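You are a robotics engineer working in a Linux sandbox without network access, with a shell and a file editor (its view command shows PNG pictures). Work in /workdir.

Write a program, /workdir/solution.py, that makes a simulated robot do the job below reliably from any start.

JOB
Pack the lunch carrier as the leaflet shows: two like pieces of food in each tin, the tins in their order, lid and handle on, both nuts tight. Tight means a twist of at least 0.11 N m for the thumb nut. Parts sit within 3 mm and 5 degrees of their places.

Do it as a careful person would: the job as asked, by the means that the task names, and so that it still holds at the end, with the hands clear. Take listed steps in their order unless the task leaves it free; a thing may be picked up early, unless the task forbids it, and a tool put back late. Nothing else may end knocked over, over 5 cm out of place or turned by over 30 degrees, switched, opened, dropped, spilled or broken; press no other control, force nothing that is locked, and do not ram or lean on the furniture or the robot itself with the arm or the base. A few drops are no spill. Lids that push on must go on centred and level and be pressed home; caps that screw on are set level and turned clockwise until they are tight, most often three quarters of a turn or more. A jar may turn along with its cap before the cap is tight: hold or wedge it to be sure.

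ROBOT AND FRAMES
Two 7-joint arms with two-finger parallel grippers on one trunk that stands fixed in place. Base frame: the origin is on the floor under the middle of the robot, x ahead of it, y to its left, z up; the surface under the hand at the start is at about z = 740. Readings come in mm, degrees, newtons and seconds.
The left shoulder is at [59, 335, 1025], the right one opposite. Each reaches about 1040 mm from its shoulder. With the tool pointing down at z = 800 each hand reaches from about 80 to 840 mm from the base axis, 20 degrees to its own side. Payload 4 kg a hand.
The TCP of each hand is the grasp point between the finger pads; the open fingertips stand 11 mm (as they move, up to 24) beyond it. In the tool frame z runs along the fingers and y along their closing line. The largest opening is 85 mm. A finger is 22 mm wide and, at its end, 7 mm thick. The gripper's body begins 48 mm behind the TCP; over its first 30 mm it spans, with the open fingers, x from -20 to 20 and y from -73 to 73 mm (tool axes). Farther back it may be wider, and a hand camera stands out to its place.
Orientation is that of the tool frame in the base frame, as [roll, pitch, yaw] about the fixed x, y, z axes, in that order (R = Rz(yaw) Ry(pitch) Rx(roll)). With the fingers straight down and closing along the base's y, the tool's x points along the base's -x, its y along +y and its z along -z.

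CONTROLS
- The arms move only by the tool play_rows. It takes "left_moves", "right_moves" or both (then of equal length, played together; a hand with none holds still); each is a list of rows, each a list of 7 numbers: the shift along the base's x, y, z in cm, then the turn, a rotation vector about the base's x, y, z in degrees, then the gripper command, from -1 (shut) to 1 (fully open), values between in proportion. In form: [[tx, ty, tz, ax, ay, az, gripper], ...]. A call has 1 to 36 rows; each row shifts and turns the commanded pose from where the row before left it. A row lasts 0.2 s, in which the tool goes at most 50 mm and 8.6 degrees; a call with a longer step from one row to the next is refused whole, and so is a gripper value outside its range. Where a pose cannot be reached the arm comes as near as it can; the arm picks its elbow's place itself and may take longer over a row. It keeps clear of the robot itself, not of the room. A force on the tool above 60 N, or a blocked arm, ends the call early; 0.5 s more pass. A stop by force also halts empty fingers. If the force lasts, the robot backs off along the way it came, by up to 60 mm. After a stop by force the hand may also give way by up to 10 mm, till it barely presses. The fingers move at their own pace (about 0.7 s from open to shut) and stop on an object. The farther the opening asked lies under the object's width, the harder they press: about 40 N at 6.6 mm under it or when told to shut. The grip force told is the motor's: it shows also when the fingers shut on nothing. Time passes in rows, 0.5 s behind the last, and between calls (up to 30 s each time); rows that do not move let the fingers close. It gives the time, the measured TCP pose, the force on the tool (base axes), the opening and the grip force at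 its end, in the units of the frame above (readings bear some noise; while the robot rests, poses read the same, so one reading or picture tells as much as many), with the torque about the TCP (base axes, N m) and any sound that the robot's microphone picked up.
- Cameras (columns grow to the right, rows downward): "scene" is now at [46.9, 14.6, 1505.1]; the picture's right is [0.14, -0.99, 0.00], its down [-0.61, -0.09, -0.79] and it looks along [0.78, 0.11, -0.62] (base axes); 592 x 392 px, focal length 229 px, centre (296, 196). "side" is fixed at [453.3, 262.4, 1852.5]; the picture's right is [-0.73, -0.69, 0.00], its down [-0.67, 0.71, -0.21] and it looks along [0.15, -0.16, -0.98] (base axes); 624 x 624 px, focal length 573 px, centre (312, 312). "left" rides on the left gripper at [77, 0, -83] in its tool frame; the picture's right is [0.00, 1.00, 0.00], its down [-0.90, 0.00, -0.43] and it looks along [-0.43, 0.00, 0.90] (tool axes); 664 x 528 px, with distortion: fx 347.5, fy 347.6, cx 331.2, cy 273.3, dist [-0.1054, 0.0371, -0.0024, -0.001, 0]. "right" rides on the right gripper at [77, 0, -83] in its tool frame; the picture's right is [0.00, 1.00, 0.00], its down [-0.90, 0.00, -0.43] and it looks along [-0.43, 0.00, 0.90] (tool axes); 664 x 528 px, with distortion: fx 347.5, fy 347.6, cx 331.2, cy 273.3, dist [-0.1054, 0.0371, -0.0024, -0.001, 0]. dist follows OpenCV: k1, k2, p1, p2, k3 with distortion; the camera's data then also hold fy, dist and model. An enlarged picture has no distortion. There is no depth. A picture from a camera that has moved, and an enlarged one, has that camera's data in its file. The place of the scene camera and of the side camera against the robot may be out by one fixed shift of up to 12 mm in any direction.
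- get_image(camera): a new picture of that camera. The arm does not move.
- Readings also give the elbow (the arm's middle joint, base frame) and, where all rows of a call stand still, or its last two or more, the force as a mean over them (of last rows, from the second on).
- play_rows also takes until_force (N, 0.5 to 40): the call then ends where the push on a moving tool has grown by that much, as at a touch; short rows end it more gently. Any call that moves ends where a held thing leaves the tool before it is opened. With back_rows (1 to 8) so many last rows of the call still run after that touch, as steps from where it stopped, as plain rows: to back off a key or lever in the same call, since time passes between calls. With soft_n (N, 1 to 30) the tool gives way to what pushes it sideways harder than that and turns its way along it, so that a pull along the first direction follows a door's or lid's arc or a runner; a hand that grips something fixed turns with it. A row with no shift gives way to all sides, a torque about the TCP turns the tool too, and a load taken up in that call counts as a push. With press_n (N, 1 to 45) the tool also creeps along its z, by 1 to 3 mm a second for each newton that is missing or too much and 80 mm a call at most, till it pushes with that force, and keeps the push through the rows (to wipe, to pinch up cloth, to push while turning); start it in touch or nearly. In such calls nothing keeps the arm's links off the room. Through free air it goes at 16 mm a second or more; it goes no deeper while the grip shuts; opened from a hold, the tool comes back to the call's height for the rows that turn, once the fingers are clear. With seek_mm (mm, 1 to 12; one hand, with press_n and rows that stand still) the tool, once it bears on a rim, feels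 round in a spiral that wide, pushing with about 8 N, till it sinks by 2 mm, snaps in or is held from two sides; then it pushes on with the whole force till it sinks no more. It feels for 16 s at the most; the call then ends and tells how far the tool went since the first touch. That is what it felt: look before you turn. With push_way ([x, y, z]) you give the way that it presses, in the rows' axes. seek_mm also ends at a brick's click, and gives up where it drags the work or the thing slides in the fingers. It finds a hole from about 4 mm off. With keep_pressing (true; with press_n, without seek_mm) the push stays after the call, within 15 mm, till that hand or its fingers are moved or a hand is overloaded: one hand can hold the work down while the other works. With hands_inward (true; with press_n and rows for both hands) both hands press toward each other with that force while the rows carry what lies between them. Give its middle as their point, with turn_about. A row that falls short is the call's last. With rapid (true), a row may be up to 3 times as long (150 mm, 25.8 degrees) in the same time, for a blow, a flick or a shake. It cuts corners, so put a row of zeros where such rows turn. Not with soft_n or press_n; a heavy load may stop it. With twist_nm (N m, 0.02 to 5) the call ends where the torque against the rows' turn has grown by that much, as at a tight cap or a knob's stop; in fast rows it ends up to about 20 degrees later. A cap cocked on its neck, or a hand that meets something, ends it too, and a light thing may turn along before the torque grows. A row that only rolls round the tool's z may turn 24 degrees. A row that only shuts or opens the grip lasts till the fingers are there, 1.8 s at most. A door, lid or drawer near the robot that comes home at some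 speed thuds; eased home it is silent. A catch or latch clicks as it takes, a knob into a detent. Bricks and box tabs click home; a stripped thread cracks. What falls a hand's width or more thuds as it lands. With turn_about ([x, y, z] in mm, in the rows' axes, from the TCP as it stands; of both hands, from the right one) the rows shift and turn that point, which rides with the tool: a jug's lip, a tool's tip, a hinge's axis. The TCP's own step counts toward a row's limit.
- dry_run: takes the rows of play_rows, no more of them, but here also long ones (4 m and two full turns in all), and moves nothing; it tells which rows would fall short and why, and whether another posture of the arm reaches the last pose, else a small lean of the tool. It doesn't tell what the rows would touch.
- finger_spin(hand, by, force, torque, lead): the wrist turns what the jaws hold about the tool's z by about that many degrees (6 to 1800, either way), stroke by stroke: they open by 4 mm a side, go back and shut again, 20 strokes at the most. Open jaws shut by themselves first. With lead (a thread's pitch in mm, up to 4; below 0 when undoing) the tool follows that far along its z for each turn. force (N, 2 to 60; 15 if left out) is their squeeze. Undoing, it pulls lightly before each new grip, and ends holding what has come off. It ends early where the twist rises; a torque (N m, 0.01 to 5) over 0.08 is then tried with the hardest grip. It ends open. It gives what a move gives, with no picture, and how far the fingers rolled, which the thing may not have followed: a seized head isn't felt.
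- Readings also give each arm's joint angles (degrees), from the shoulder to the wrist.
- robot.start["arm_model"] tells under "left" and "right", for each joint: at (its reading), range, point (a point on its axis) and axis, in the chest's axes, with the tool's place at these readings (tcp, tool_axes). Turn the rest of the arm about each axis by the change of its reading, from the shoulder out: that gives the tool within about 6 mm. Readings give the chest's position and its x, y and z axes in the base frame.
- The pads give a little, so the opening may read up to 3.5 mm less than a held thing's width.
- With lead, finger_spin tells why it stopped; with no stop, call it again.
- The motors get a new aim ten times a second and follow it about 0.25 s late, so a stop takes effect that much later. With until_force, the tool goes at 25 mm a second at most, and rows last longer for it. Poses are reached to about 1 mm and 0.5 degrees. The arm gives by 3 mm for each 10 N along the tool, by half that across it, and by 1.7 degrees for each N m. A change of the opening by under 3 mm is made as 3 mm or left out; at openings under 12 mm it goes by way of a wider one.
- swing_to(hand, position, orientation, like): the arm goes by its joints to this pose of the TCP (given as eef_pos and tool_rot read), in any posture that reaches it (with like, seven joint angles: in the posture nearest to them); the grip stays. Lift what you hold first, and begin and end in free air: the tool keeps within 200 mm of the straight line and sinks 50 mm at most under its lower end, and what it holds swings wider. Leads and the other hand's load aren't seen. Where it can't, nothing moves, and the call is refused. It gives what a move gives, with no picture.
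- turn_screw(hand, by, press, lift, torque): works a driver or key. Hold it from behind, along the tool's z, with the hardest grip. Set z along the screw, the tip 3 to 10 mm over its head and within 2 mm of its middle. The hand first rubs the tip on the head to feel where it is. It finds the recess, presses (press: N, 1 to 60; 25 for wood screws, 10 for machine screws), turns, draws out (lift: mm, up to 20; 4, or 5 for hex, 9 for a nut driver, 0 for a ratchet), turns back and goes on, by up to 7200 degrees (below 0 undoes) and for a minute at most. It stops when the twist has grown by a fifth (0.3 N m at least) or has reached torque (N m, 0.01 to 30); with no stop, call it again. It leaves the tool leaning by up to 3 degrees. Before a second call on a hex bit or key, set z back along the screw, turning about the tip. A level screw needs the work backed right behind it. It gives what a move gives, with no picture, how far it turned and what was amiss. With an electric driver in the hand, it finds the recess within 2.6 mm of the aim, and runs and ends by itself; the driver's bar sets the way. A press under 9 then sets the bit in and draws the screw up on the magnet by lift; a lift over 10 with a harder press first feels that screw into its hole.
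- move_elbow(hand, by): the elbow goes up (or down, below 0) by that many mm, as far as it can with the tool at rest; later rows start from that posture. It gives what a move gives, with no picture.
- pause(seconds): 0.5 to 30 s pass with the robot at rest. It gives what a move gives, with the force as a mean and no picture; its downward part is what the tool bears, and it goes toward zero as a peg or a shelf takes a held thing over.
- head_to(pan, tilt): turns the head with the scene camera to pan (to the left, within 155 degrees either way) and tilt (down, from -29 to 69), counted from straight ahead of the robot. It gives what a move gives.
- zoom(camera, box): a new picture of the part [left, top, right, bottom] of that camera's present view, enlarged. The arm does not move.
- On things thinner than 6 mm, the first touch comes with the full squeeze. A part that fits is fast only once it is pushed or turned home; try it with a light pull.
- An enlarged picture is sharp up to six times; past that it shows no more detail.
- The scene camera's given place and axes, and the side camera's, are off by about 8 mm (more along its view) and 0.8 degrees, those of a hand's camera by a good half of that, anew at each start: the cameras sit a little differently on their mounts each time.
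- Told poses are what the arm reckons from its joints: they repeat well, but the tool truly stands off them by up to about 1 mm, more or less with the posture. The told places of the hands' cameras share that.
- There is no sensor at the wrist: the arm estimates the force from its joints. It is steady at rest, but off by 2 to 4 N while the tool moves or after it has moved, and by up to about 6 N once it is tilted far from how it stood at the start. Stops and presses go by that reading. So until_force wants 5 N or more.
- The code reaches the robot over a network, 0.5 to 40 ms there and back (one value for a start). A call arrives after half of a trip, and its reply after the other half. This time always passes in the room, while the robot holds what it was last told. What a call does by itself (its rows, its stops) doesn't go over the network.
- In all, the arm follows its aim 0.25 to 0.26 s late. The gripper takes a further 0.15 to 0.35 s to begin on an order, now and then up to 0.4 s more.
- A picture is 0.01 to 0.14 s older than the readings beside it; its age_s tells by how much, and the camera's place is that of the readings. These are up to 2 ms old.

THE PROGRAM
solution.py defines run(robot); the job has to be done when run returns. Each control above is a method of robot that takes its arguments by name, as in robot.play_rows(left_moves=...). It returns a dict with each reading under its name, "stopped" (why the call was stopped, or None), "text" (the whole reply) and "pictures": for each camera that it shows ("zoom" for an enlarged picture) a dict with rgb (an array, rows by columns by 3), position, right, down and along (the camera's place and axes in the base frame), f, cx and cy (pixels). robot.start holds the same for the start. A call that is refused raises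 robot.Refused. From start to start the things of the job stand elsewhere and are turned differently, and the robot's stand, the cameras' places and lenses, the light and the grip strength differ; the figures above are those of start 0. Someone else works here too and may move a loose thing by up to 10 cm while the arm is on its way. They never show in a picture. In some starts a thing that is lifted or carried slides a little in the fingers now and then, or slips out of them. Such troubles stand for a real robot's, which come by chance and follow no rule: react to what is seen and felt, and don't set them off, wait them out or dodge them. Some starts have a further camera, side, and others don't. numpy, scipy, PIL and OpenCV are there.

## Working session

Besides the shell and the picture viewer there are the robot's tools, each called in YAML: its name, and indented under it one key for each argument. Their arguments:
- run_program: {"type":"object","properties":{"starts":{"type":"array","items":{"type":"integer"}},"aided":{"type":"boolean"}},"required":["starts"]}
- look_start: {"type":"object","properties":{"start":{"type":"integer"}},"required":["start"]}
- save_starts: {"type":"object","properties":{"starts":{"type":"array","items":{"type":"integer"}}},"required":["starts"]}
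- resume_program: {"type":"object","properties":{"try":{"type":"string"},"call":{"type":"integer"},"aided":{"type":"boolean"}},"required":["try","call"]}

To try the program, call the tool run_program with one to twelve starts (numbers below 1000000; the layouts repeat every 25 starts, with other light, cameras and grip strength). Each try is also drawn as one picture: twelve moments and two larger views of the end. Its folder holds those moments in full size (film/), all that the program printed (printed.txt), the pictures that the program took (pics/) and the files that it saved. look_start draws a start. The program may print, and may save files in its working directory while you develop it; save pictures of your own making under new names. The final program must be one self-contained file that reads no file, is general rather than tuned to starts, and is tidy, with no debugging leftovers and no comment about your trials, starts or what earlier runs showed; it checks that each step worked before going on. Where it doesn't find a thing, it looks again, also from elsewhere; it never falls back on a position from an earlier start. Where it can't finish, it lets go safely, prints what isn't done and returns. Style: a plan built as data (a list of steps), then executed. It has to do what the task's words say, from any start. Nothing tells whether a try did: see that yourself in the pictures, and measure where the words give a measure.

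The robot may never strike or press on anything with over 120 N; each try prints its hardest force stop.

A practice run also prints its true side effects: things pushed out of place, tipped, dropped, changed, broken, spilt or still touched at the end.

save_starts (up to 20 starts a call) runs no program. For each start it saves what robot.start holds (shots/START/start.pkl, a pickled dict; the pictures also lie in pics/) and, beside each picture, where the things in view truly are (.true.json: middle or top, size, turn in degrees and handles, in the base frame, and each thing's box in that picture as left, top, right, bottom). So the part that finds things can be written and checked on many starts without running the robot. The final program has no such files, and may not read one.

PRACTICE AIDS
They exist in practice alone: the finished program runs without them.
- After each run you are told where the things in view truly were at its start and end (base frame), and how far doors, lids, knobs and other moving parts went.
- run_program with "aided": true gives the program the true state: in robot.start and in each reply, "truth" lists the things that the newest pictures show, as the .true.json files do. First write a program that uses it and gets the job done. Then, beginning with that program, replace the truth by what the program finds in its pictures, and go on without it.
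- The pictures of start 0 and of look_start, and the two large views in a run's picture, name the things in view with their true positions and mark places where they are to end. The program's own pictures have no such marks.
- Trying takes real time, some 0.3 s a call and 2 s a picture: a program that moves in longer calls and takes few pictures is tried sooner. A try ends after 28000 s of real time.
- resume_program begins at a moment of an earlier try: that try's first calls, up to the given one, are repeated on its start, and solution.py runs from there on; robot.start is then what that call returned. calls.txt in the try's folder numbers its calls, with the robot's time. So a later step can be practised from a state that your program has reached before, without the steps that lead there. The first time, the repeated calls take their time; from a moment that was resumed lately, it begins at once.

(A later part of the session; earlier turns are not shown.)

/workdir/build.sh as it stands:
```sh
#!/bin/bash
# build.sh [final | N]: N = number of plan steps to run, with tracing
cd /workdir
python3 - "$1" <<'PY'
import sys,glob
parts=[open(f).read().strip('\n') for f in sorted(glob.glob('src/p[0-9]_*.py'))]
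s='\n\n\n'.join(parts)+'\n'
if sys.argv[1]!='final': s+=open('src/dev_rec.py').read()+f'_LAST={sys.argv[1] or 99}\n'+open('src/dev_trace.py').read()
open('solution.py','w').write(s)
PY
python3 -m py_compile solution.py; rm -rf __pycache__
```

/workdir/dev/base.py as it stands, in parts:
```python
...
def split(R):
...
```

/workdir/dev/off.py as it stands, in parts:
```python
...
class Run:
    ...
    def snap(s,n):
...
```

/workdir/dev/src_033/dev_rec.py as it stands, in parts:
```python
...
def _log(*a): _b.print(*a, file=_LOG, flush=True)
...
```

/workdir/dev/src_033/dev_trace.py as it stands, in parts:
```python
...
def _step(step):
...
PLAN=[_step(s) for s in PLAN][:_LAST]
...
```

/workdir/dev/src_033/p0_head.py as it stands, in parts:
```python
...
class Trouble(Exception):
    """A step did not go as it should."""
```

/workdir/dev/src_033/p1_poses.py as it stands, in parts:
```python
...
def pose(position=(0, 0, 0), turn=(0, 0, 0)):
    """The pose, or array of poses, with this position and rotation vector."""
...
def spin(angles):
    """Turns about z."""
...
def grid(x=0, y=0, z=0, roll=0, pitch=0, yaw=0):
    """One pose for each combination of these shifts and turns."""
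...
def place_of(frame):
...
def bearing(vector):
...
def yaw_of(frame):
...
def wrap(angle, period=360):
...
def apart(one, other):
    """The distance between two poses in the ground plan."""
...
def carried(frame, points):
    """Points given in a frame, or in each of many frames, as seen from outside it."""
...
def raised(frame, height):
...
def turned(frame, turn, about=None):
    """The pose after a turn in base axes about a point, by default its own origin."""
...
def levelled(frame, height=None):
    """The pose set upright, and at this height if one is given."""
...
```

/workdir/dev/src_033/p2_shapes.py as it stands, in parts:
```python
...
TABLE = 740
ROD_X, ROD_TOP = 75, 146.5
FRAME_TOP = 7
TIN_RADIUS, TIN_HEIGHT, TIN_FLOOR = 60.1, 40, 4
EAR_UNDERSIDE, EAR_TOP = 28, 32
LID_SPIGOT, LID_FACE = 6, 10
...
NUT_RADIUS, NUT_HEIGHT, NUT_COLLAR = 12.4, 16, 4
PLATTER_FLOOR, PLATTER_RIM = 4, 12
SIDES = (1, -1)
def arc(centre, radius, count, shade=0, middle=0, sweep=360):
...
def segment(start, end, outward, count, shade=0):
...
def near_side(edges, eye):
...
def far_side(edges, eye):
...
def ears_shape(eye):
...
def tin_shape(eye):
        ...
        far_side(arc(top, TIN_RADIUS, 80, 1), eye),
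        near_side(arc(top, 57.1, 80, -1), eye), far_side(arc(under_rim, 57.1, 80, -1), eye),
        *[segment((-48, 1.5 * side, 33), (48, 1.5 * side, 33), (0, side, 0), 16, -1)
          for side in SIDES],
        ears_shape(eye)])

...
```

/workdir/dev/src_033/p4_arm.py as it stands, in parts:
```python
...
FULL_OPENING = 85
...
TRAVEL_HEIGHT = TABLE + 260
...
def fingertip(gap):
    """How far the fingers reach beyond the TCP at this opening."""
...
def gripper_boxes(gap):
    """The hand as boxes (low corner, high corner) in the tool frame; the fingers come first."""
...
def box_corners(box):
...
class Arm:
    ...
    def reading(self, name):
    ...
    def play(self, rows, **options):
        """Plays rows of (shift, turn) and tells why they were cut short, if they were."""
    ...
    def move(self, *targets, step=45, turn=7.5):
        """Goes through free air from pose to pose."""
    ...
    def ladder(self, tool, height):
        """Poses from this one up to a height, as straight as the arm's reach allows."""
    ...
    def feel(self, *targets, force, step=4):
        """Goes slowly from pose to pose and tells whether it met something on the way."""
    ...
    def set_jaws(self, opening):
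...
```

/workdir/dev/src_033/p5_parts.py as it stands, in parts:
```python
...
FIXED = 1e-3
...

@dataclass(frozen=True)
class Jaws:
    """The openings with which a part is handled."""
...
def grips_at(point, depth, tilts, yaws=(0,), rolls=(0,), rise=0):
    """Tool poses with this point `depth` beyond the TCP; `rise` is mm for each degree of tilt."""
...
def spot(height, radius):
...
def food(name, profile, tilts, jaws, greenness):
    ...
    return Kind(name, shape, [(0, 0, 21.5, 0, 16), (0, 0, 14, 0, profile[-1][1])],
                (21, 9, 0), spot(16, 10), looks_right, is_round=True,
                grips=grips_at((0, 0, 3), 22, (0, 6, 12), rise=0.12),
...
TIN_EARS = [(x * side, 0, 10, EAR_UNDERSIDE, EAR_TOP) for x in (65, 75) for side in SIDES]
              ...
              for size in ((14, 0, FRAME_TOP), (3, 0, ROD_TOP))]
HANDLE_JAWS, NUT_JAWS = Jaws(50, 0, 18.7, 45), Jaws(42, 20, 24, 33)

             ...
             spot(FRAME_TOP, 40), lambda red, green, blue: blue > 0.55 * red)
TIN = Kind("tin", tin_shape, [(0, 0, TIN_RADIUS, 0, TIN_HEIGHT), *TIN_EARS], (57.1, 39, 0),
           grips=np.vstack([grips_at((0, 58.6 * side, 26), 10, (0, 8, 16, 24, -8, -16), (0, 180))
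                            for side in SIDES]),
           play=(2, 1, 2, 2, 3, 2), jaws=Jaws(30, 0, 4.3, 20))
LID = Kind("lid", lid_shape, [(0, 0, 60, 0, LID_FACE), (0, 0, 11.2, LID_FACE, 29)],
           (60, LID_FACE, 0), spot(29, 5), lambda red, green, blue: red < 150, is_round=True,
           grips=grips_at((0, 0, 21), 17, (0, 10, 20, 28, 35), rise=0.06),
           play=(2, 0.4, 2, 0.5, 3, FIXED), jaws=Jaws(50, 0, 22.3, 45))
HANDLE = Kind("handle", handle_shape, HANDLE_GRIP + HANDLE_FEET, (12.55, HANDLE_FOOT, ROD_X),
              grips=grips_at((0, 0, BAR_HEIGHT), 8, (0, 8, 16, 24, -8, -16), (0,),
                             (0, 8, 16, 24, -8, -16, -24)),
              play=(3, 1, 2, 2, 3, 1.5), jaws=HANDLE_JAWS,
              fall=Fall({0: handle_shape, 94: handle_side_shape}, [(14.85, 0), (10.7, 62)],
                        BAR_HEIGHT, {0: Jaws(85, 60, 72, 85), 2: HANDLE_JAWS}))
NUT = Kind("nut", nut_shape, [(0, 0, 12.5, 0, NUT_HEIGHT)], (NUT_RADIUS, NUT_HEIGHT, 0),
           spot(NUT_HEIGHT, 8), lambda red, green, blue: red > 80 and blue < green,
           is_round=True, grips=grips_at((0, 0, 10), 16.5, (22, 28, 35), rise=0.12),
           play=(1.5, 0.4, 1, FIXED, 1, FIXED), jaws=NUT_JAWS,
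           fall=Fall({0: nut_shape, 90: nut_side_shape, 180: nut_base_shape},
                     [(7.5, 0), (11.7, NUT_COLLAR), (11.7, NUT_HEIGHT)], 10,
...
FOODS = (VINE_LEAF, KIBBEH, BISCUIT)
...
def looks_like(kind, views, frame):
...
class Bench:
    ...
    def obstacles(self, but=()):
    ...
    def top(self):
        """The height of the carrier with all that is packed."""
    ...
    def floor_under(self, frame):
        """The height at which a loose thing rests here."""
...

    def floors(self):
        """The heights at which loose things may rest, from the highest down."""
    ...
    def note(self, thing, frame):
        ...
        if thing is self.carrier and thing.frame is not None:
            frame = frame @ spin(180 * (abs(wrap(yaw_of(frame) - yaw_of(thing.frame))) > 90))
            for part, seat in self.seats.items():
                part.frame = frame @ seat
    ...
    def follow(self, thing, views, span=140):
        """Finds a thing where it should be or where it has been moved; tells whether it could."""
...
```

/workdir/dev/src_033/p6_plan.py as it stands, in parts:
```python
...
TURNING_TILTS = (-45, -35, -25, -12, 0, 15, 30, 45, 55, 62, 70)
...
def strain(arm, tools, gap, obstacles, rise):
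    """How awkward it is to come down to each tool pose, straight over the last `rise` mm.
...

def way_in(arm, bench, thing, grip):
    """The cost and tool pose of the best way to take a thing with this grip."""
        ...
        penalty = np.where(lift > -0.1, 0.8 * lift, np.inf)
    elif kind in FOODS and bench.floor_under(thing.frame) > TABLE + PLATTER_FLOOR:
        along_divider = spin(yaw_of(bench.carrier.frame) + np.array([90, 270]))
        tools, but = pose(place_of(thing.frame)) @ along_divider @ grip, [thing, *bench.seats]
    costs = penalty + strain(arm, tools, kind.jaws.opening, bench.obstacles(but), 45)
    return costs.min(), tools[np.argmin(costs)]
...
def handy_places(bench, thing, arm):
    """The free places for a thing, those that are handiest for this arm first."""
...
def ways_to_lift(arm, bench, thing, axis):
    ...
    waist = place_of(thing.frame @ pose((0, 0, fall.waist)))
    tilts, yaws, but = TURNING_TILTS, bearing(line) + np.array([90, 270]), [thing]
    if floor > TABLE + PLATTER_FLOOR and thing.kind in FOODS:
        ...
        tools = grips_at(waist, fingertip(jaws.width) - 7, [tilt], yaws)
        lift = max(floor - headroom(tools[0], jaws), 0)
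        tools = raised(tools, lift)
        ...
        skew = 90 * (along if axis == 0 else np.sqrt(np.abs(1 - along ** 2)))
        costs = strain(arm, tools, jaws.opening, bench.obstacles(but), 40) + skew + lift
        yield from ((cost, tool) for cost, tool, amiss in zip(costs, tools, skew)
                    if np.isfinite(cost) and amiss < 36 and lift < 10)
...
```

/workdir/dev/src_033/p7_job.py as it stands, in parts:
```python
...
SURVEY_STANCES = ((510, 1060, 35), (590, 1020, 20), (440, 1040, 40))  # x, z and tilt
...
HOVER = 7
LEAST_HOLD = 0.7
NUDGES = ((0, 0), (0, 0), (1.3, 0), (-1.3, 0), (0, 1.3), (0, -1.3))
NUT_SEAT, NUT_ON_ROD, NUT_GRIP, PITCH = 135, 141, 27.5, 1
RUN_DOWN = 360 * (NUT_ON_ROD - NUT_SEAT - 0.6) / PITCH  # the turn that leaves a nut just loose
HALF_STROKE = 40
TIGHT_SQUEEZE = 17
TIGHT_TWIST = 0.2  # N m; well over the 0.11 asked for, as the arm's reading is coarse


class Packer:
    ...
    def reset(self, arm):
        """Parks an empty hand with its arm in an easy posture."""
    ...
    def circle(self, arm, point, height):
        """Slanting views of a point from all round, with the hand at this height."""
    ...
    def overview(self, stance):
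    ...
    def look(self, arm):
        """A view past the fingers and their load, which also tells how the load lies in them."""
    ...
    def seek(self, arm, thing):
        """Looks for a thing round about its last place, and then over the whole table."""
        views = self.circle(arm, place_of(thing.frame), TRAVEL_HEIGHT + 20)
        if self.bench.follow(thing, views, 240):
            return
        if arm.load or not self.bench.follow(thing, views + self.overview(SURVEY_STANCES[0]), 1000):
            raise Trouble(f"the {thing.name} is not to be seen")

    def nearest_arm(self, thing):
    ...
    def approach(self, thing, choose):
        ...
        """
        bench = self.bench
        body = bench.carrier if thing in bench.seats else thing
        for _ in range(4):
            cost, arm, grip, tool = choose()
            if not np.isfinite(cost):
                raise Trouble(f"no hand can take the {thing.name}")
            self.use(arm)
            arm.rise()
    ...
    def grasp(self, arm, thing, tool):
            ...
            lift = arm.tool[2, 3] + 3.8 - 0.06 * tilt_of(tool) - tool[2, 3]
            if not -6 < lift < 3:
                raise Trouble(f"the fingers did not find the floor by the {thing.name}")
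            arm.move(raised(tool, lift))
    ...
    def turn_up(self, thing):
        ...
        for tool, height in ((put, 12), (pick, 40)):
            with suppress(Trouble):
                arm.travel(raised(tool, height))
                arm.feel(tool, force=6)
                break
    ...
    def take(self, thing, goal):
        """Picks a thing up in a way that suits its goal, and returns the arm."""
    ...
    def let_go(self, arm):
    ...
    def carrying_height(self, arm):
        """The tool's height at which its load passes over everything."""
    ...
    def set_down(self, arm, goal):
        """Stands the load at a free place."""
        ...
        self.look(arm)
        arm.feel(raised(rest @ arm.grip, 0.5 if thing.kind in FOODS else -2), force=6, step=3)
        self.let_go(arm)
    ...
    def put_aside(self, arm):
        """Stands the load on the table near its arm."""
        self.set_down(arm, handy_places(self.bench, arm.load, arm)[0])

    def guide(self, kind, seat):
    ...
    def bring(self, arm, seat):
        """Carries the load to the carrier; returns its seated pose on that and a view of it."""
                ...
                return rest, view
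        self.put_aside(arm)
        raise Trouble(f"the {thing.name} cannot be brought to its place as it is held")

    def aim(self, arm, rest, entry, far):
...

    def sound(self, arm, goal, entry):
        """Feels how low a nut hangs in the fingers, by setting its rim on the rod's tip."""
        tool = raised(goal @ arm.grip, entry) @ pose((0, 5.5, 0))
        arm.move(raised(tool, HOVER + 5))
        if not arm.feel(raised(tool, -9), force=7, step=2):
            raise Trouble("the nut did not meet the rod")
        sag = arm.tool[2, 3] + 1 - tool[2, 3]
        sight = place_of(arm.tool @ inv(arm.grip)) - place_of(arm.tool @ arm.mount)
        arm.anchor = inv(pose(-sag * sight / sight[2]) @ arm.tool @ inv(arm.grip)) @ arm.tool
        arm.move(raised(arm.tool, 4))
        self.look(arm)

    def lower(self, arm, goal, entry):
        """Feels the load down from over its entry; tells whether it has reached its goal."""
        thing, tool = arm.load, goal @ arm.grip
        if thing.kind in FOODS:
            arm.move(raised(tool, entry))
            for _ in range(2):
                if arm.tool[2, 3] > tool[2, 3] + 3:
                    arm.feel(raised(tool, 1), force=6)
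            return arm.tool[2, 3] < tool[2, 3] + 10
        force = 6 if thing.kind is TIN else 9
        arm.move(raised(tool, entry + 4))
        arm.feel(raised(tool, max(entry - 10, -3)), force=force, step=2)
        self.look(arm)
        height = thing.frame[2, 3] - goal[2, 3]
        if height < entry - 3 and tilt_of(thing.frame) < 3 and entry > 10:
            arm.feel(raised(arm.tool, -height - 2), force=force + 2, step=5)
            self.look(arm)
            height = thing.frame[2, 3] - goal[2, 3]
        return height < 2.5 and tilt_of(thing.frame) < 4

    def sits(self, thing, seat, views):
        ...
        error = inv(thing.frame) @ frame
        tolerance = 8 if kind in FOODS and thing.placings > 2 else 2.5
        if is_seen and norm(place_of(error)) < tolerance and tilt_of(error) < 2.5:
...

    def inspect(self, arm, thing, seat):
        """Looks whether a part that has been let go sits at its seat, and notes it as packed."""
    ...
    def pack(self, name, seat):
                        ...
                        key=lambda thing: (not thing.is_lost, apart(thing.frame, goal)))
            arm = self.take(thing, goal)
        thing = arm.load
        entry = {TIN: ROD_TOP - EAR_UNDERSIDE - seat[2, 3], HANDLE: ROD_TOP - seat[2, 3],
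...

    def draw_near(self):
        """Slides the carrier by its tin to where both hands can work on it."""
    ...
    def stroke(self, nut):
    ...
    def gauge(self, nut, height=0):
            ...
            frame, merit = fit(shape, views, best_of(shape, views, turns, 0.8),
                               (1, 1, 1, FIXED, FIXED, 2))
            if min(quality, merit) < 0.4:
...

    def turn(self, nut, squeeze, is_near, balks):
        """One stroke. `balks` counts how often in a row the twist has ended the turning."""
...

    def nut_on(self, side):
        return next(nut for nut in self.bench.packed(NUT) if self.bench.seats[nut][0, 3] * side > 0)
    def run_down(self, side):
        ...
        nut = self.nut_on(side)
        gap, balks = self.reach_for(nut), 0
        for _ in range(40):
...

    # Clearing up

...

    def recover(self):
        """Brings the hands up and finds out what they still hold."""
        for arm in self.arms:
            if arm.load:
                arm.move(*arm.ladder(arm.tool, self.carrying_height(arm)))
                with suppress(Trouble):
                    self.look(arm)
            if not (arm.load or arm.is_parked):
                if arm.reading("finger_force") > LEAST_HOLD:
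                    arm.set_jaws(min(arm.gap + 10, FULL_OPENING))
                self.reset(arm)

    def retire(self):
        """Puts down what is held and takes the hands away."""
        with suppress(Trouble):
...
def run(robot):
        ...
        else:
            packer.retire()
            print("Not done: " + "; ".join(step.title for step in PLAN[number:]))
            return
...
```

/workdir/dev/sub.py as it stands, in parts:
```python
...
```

```bash
cd /workdir && cat > /tmp/e1.py <<'EOF'
exec(open('/workdir/dev/sub.py').read())
sub('p2','TIN_RADIUS, TIN_HEIGHT, TIN_FLOOR = 60.1, 40, 4','TIN_RADIUS, TIN_INSIDE, TIN_HEIGHT, TIN_FLOOR = 60.1, 57.1, 40, 4\nDIVIDER_FACE = 1.5')
cut('p2','        near_side(arc(top, 57.1','        ears_shape(eye)])','''        near_side(arc(top, TIN_INSIDE, 80, -1), eye),
        far_side(arc(under_rim, TIN_INSIDE, 80, -1), eye),
        *[segment((-48, DIVIDER_FACE * side, 33), (48, DIVIDER_FACE * side, 33), (0, side, 0),
                  16, -1) for side in SIDES],
''')
sub('p2','PLATTER_FLOOR, PLATTER_RIM = 4, 12','FOOD_RADIUS = 21\nPLATTER_FLOOR, PLATTER_RIM = 4, 12')
sub('p5','*TIN_EARS], (57.1, 39, 0),','*TIN_EARS], (TIN_INSIDE, 39, 0),')
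sub('p5','(21, 9, 0), spot(16, 10)','(FOOD_RADIUS, 9, 0), spot(16, 10)')
sub('p5','Jaws(42, 20, 24, 33)','Jaws(42, 18, 24, 33)')
sub('p5','''    def floors(self):''','''    def is_in_tin(self, thing):
        return thing.kind in FOODS and self.floor_under(thing.frame) > TABLE + PLATTER_FLOOR

    def floors(self):''')
sub('p5','''            frame = frame @ spin(180 * (abs(wrap(yaw_of(frame) - yaw_of(thing.frame))) > 90))
''','''            frame = levelled(frame, np.clip(frame[2, 3], TABLE - 1, TABLE + 1))
            frame = frame @ spin(180 * (abs(wrap(yaw_of(frame) - yaw_of(thing.frame))) > 90))
''')
sub('p6','''def way_in(arm, bench, thing, grip):''','''def stances_in_tin(bench, point, gap):
    """For each way to turn the fingers in a tin, the cost and pose that leave them most room."""
    middle = place_of(inv(bench.carrier.frame) @ pose(point))
    turns = spin(np.add.outer((90, 270), np.arange(-30, 31, 6)).ravel())
    shifts = grid(np.arange(-6, 7, 3), np.arange(-6, 7, 2))
    stances = pose(middle) @ turns[:, None] @ shifts
    fingers = np.vstack([box_corners(box) for box in gripper_boxes(gap)[[0, 1, 4, 5]]])
    corners = carried(stances, fingers)[..., :2]
    room = np.minimum(TIN_INSIDE - norm(corners, axis=-1),
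                      np.sign(middle[1]) * corners[..., 1] - DIVIDER_FACE).min(axis=-1)
    room = np.minimum(room, gap / 2 - FOOD_RADIUS - np.abs(shifts[:, 1, 3]))
    costs = 10 * np.maximum(3 - room, 0) + 0.3 * norm(place_of(shifts), axis=-1)
    best = np.arange(len(turns)), np.argmin(costs, axis=1)
    return costs[best], bench.carrier.frame @ stances[best]


def way_in(arm, bench, thing, grip):''')
cut('p6','    elif kind in FOODS and bench.floor_under','    costs = penalty + strain','''    elif bench.is_in_tin(thing):
        penalty, stances = stances_in_tin(bench, place_of(thing.frame), kind.jaws.opening)
        tools, but = stances @ grip, [thing, *bench.seats]
''')
cut('p6','    tilts, yaws, but = TURNING_TILTS','        lift = max(floor - headroom','''    yaws = np.arange(0, 360, 15 if thing.kind.is_round and axis == 0 else 180)
    penalty, stances = 0, pose(waist) @ spin(bearing(line) + 90 + yaws)
    tilts, but = TURNING_TILTS, [thing]
    if bench.is_in_tin(thing):
        penalty, stances = stances_in_tin(bench, waist, jaws.opening)
        tilts, but = [0], [thing, *bench.seats]
    for tilt in tilts:
        tools = stances @ grips_at((0, 0, 0), fingertip(jaws.width) - 7, [tilt])
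''')
sub('p6','''        costs = strain(arm, tools, jaws.opening, bench.obstacles(but), 40) + skew + lift
''','''        costs = penalty + strain(arm, tools, jaws.opening, bench.obstacles(but), 40) + skew + lift
''')

# job
sub('p7','''TIGHT_SQUEEZE = 17
TIGHT_TWIST = 0.2  # N m; well over the 0.11 asked for, as the arm's reading is coarse
''','''TIGHT_TWIST = 0.3  # N m; well over the 0.11 asked for, as the arm's reading is coarse
''')
sub('p7','''        views = self.circle(arm, place_of(thing.frame), TRAVEL_HEIGHT + 20)
        if self.bench.follow(thing, views, 240):
            return
        if arm.load or not self.bench.follow(thing, views + self.overview(SURVEY_STANCES[0]), 1000):
            raise''','''        bench = self.bench
        views = self.circle(arm, place_of(thing.frame), TRAVEL_HEIGHT + 20)
        if bench.follow(thing, views, 240):
            return
        if arm.load or not bench.follow(thing, views + self.overview(SURVEY_STANCES[0]), 1000):
            thing.is_lost = thing is not bench.carrier
            raise''')
sub('p7','''            if not -6 < lift < 3:
''','''            if not -6 < lift < (12 if self.bench.is_in_tin(thing) else 3):
''')
sub('p7','0.5 if thing.kind in FOODS else -2), force=6, step=3)','0.5 if thing.kind in FOODS else -12), force=6, step=3)')
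sub('p7','''        """Stands the load on the table near its arm."""
        self.set_down(arm, handy_places(self.bench, arm.load, arm)[0])
''','''        """Stands the load on the table near its arm; what can fall over has to be found anew."""
        thing = arm.load
        self.set_down(arm, handy_places(self.bench, thing, arm)[0])
        thing.is_lost = thing.kind.fall is not None
''')
sub('p7','''        self.put_aside(arm)
        raise Trouble(f"the {thing.name} cannot be brought''','''        raise Trouble(f"the {thing.name} cannot be brought''')
cut('p7','    def sound(self','    def lower(self','''    def sound(self, arm, goal, entry):
        """Feels how a nut hangs in the fingers, by setting its rim on the rod's tip.

        Returns the height of the tool at that touch.
        """
        tool = raised(goal @ arm.grip, entry) @ pose((0, 5.5, 0))
        arm.move(raised(tool, HOVER + 5))
        for _ in range(2):
            if not arm.feel(raised(tool, -9), force=7, step=2):
                raise Trouble("the nut did not meet the rod")
            level = arm.tool[2, 3]
            sag = level + 1 - tool[2, 3]
            if sag < 3:
                break
        sight = place_of(arm.tool @ inv(arm.grip)) - place_of(arm.tool @ arm.mount)
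        arm.anchor = inv(pose(-sag * sight / sight[2]) @ arm.tool @ inv(arm.grip)) @ arm.tool
        arm.move(raised(arm.tool, 4))
        self.look(arm)
        return level

    def thread(self, arm, goal, entry):
        """Feels a nut down over its rod; tells whether it has sunk to the start of the thread."""
        level = self.sound(arm, goal, entry)
        tool = goal @ arm.grip
        tool = raised(tool, level - tool[2, 3])
        arm.move(raised(tool, 4))
        has_met = arm.feel(raised(tool, -20), force=9, step=2)
        self.look(arm)
        return has_met and level - arm.tool[2, 3] > entry - 1

''')
sub('p7','tolerance = 8 if kind in FOODS and thing.placings > 2 else 2.5','tolerance = 1.5 + 0.5 * thing.placings if kind in FOODS else 2.5')
sub('p7','''    def inspect(self, arm, thing, seat):''','''    def has_landed(self, thing, seat):
        """Whether a part that was lost over its seat has dropped on to it."""
        bench, last_seen, goal = self.bench, thing.frame, self.bench.carrier.frame @ seat
        if not thing.is_lost or thing.kind in FOODS or apart(last_seen, goal) > 40:
            return False
        views = self.circle(self.nearest_arm(thing), place_of(goal), bench.top() + 130)
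        thing.frame, thing.is_lost, thing.wound = goal, False, 0
        if looks_like(thing.kind, views, goal) and self.sits(thing, seat, views):
            return True
        thing.frame, thing.is_lost = last_seen, True
        return False

    def inspect(self, arm, thing, seat):''')
cut('p7','            arm = self.take(thing, goal)\n','    def draw_near','''            if self.has_landed(thing, seat):
                return
            arm = self.take(thing, goal)
        thing, kind = arm.load, arm.load.kind
        entry = {TIN: ROD_TOP - EAR_UNDERSIDE - seat[2, 3], HANDLE: ROD_TOP - seat[2, 3],
                 NUT: ROD_TOP - seat[2, 3], LID: LID_SPIGOT}.get(kind, TIN_HEIGHT - TIN_FLOOR)
        insert = self.thread if kind is NUT else self.lower
        for number, (x, y) in enumerate(NUDGES[:2] if kind is HANDLE else NUDGES):
            if number < 3:
                rest, far = self.bring(arm, seat)
            self.aim(arm, rest, entry, far)
            nudge = pose(arm.tool[:3, :3] @ (x, y, 0) * (1, 1, 0))
            if insert(arm, nudge @ bench.carrier.frame @ rest, entry):
                self.let_go(arm)
                self.inspect(arm, thing, seat)
                return
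        raise Trouble(f"the {thing.name} does not go in")

''')
sub('p7','(1, 1, 1, FIXED, FIXED, 2))','(1, 1, FIXED, FIXED, FIXED, 2))')
cut('p7','    def turn(self, nut','    def nut_on','''    def turn(self, nut, is_near):
        """One stroke, in short pushes near the seat; tells whether the nut has come to a stop.

        A stop shows as a twist that ends two pushes running, or as the nut's corners prying the
        fingers apart.
        """
        arm, (first, last) = self.turner, self.stroke(nut)
        if norm(place_of(first) - place_of(arm.tool)) > 0.8:
            arm.move(first)
        arm.set_jaws(NUT.jaws.squeeze)
        if abs(arm.gap - NUT.jaws.width) > 2.5:
            raise Trouble("the fingers did not close on the nut")
        last, balks, least_gap = raised(last, -PITCH * HALF_STROKE / 180), 0, arm.gap
        while balks < 2 and (left := wrap(yaw_of(arm.tool) - yaw_of(last))) > 5:
            yaw, is_near = yaw_of(arm.tool), is_near or balks > 0
            if is_near:
                rows = arm.rows([turned(last, (0, 0, max(left - 11.5, 0)))], 1, 3)
                has_balked = arm.play(rows, twist_nm=TIGHT_TWIST)
            else:
                has_balked = arm.play(arm.rows([last], 1, 14), twist_nm=0.4)
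            nut.wound += wrap(yaw - yaw_of(arm.tool))
            least_gap = min(least_gap, arm.gap)
            is_pried = arm.gap > least_gap + 0.35 and arm.reading("finger_force") > 14
            is_stalled = has_balked or wrap(yaw - yaw_of(arm.tool)) < 2
            balks = 2 if is_pried else balks + 1 if is_stalled else 0
        arm.set_jaws(NUT.jaws.release)
        return balks == 2

''')
cut('p7','        gap, balks = self.reach_for(nut), 0','    # Clearing up','''        gap, stops = self.reach_for(nut), 0
        for _ in range(40):
            if gap < 0.3 or gap < 2 and (nut.wound > RUN_DOWN or stops):
                return
            if stops > 1:
                raise Trouble("the nut is stuck above its seat")
            stops = stops + 1 if self.turn(nut, gap < 1.8 or stops > 0) else 0
            gap = self.gauge(nut)
        raise Trouble("the nut does not run down")

    def tighten(self):
        """Gives the nuts a stroke each in turn, until each has come to a stop twice running."""
        stops = 0
        for side in SIDES * 8:
            nut = self.nut_on(side)
            self.reach_for(nut)
            has_stopped = self.turn(nut, True)
            stops = stops + 1 if self.gauge(nut) < 2 and has_stopped else 0
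            if stops == 4:
                return
        raise Trouble("the nuts do not come tight")

''')
cut('p7','    def recover(self)','@dataclass(frozen=True)\nclass Step','''    def recover(self):
        """Puts down what the hands still hold and takes them away."""
        for arm in self.arms:
            if arm.load:
                arm.move(*arm.ladder(arm.tool, self.carrying_height(arm)))
                with suppress(Trouble):
                    self.put_aside(arm)
            if not (arm.load or arm.is_parked):
                if arm.reading("finger_force") > LEAST_HOLD:
                    arm.set_jaws(min(arm.gap + 10, FULL_OPENING))
                self.reset(arm)


''')
sub('p7','''            packer.retire()
''','''            with suppress(Trouble):
                packer.recover()
''')
EOF
python3 /tmp/e1.py && cat > dev/x_tight.py <<'EOF'
def _probe(p):
    arm=p.turner; nut=p.nut_on(-1); p.reach_for(nut)
    def state(tag):
        arm.snap(); T=_R[0].truth; c=T['carrier frame'][0]; n=min(T['thumb nut'],key=lambda t:norm(place_of(arm.tool)-t['centre']))
        _log('XX',tag,'tool %.1f'%yaw_of(arm.tool),'carrier',c['yaw'],'rel',(n['yaw']-c['yaw'])%360,'g',arm.gap,arm.reading('finger_force'),[l for l in arm.link.readings['text'].split('\n') if 'sound' in l or 'crack' in l])
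    state('open'); arm.set_jaws(0); state('shut')
    for thr in (0.15,0.2,0.25,0.3,0.4):
        st=arm.play([[0,0,0,0,0,-3]]*4,twist_nm=thr); state(f'{thr} {bool(st)}')
    arm.set_jaws(33); p.finish()
PLAN.append(_step(Step('probe',_probe)))
EOF
./build.sh && sed -n 1,30p dev/off.py && export OMP_NUM_THREADS=1 && cd dev && timeout 500 python3 t4.py | cut -c1-200
```

```text
"""offline access to recorded runs"""
import sys, os, glob, pickle, json, time
src=''.join(open(f).read() for f in sorted(glob.glob('/workdir/src/p[0-9]_*.py')))
exec(compile(src,'sol','exec'))
np.set_printoptions(precision=2,suppress=True,linewidth=220)
class Run:
    def __init__(s,d):
        s.d=d if d.startswith('/') else '/workdir/runs/'+d; s.rep={}; s.read={}
        f=open(s.d+'/replies.pkl','rb'); last=None
        while True:
            try: n,name,k,o=pickle.load(f)
            except Exception: break
            if 'left_eef_pos' in o: last=o
            s.rep[n]=(name,k,o); s.read[n]=last
        s.link=type('L',(),{})(); s.arms={h:Arm(s.link,h) for h in('left','right')}
        fs=sorted((f for f in glob.glob(s.d+'/pics/*.png') if not os.path.basename(f).startswith('000')),key=lambda f:int(os.path.basename(f).split('_')[0])); s.file=dict(zip([n for n in s.rep if n and s.rep[n][2]['pictures']],fs))
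        s.start=int(s.d.split('start')[-1])
    def pics(s,h=None): return [n for n,(name,k,o) in s.rep.items() if name=='get_image' and k['camera'] in ((h,) if h else ('left','right'))]
    def reply(s,n):
        name,k,o=s.rep[n]; o=dict(o); o['pictures']={c:dict(p,rgb=cv2.imread(s.file[n])[...,::-1].copy()) for c,p in o['pictures'].items()} if n else {}
        return o
    def arm(s,n): return s.arms[s.rep[n][1]['camera']]
    def snap(s,n):
        s.link.readings=s.read[n]; s.link.call=lambda *a,**k: s.reply(n); return s.arm(n).snap()
    def view(s,n): return s.arm(n).view(s.snap(n))
    def calibrate(s,count={'left':6,'right':4}):
        for h in count: s.arms[h].calibrate([s.snap(n) for n in s.pics(h)[:count[h]]])
    def layout(s):
        out={}
        for f in glob.glob(f'/workdir/shots/{s.start%25}/pics/*.true.json'):
0 l l slide 129/-24->[606  92] l0 n25(1) room53/54 r r l l r l l r r r l l
1 l l l slide 140/-47->[582 164] l0 n25(1) room52/56 l l l l l l l l r r l l
2 l l l slide 55/-20->[606  92] l0 n25(1) room57/57 l l l l r l l r r r r l
3 l l l slide 185/64->[594 200] l8 n25(3) room28/55 l l l l l l l l l r l l
4 l l slide 168/-29->[534 248] l0 n25(1) room36/55 l l l l l l l l l r l l
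5 l slide 153/71->[582 152] l0 n25(2) room50/51 l l l l l l l l r r l r
6 l l l slide 123/-82->[594 188] l0 n25(1) room43/47 l l l l l l l l l r l l
7 l slide 28/66->[606 104] l0 n25(1) room38/50 l l l l l l l r r r r l
8 l l slide 128/-17->[546 188] l0 n25(1) room28/51 l l l l l l l l r r l l
9 l l slide 161/-20->[522 188] l0 n25(1) room47/55 l l l l l l l l l r l l
10 l l slide 221/78->[534 200] l8 n25(3) room40/56 l l l l l l l l r r l l
11 l l slide 99/-14->[618  68] l0 n25(2) room50/55 r r l l l l l r r r r r
12 l slide 76/89->[618 152] l0 n25(1) room40/47 l l l l l l l r r r l l
13 l slide 75/57->[594 128] l0 n25(1) room48/48 l l l l l l l l r r l l
14 l l l slide 122/59->[594 104] l0 n25(1) room56/56 l l l l r l l r r r r l
15 l l slide 153/-18->[534 176] l0 n25(1) room42/50 l l l l l l l l r r l l
16 l l slide 203/-8->[558 164] l0 n25(2) room42/56 l l l l l l l l r r r nut:l28/28(16)
17 l l slide 97/78->[594 176] l0 n25(1) room43/53 l l l l l l l l l r l l
18 l l slide 65/-40->[630  32] l0 n25(1) room57/65 r r l l r l r r lid:r35/35(14) r r r
19 l l slide 171/85->[546 260] l0 n25(1) room43/55 l l l l l l l l l r l l
20 l slide 31/43->[546 152] l0 n25(1) room80/95 l l l l l l l r r r l l
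21 l slide 117/62->[594 104] l0 n25(1) room55/55 r r l l l l l r lid:r35/35(14) r l l
22 l l l slide 212/-64->[546 152] l0 n25(2) room46/54 l l l l l l l l r r l l
23 l l slide 100/68->[630  56] l0 n25(2) room56/64 r r l l r l l r r r r nut:r28/28(19)
24 l l l slide 115/-27->[618 116] l0 n25(1) room33/51 l l l l l l l r r r l l
3.79664945602417
```

```bash
cd /workdir && cat > /tmp/e2.py <<'EOF'
exec(open('/workdir/dev/sub.py').read())
cut('p7','            nut.wound += wrap(yaw - yaw_of(arm.tool))','        arm.set_jaws(NUT.jaws.release)\n        return balks','''            progress, least_gap = wrap(yaw - yaw_of(arm.tool)), min(least_gap, arm.gap)
            nut.wound += progress
            is_pried = arm.gap > least_gap + 0.35 and arm.reading("finger_force") > 14
            balks = 2 if is_pried else balks + 1 if has_balked else 0
            if not has_balked and progress < 2:
                break
''')
EOF
python3 /tmp/e2.py && ./build.sh && cat dev/x_tight.py >> solution.py && python3 -m pyflakes solution.py 2>/dev/null | head
```

```text
(no output)
```

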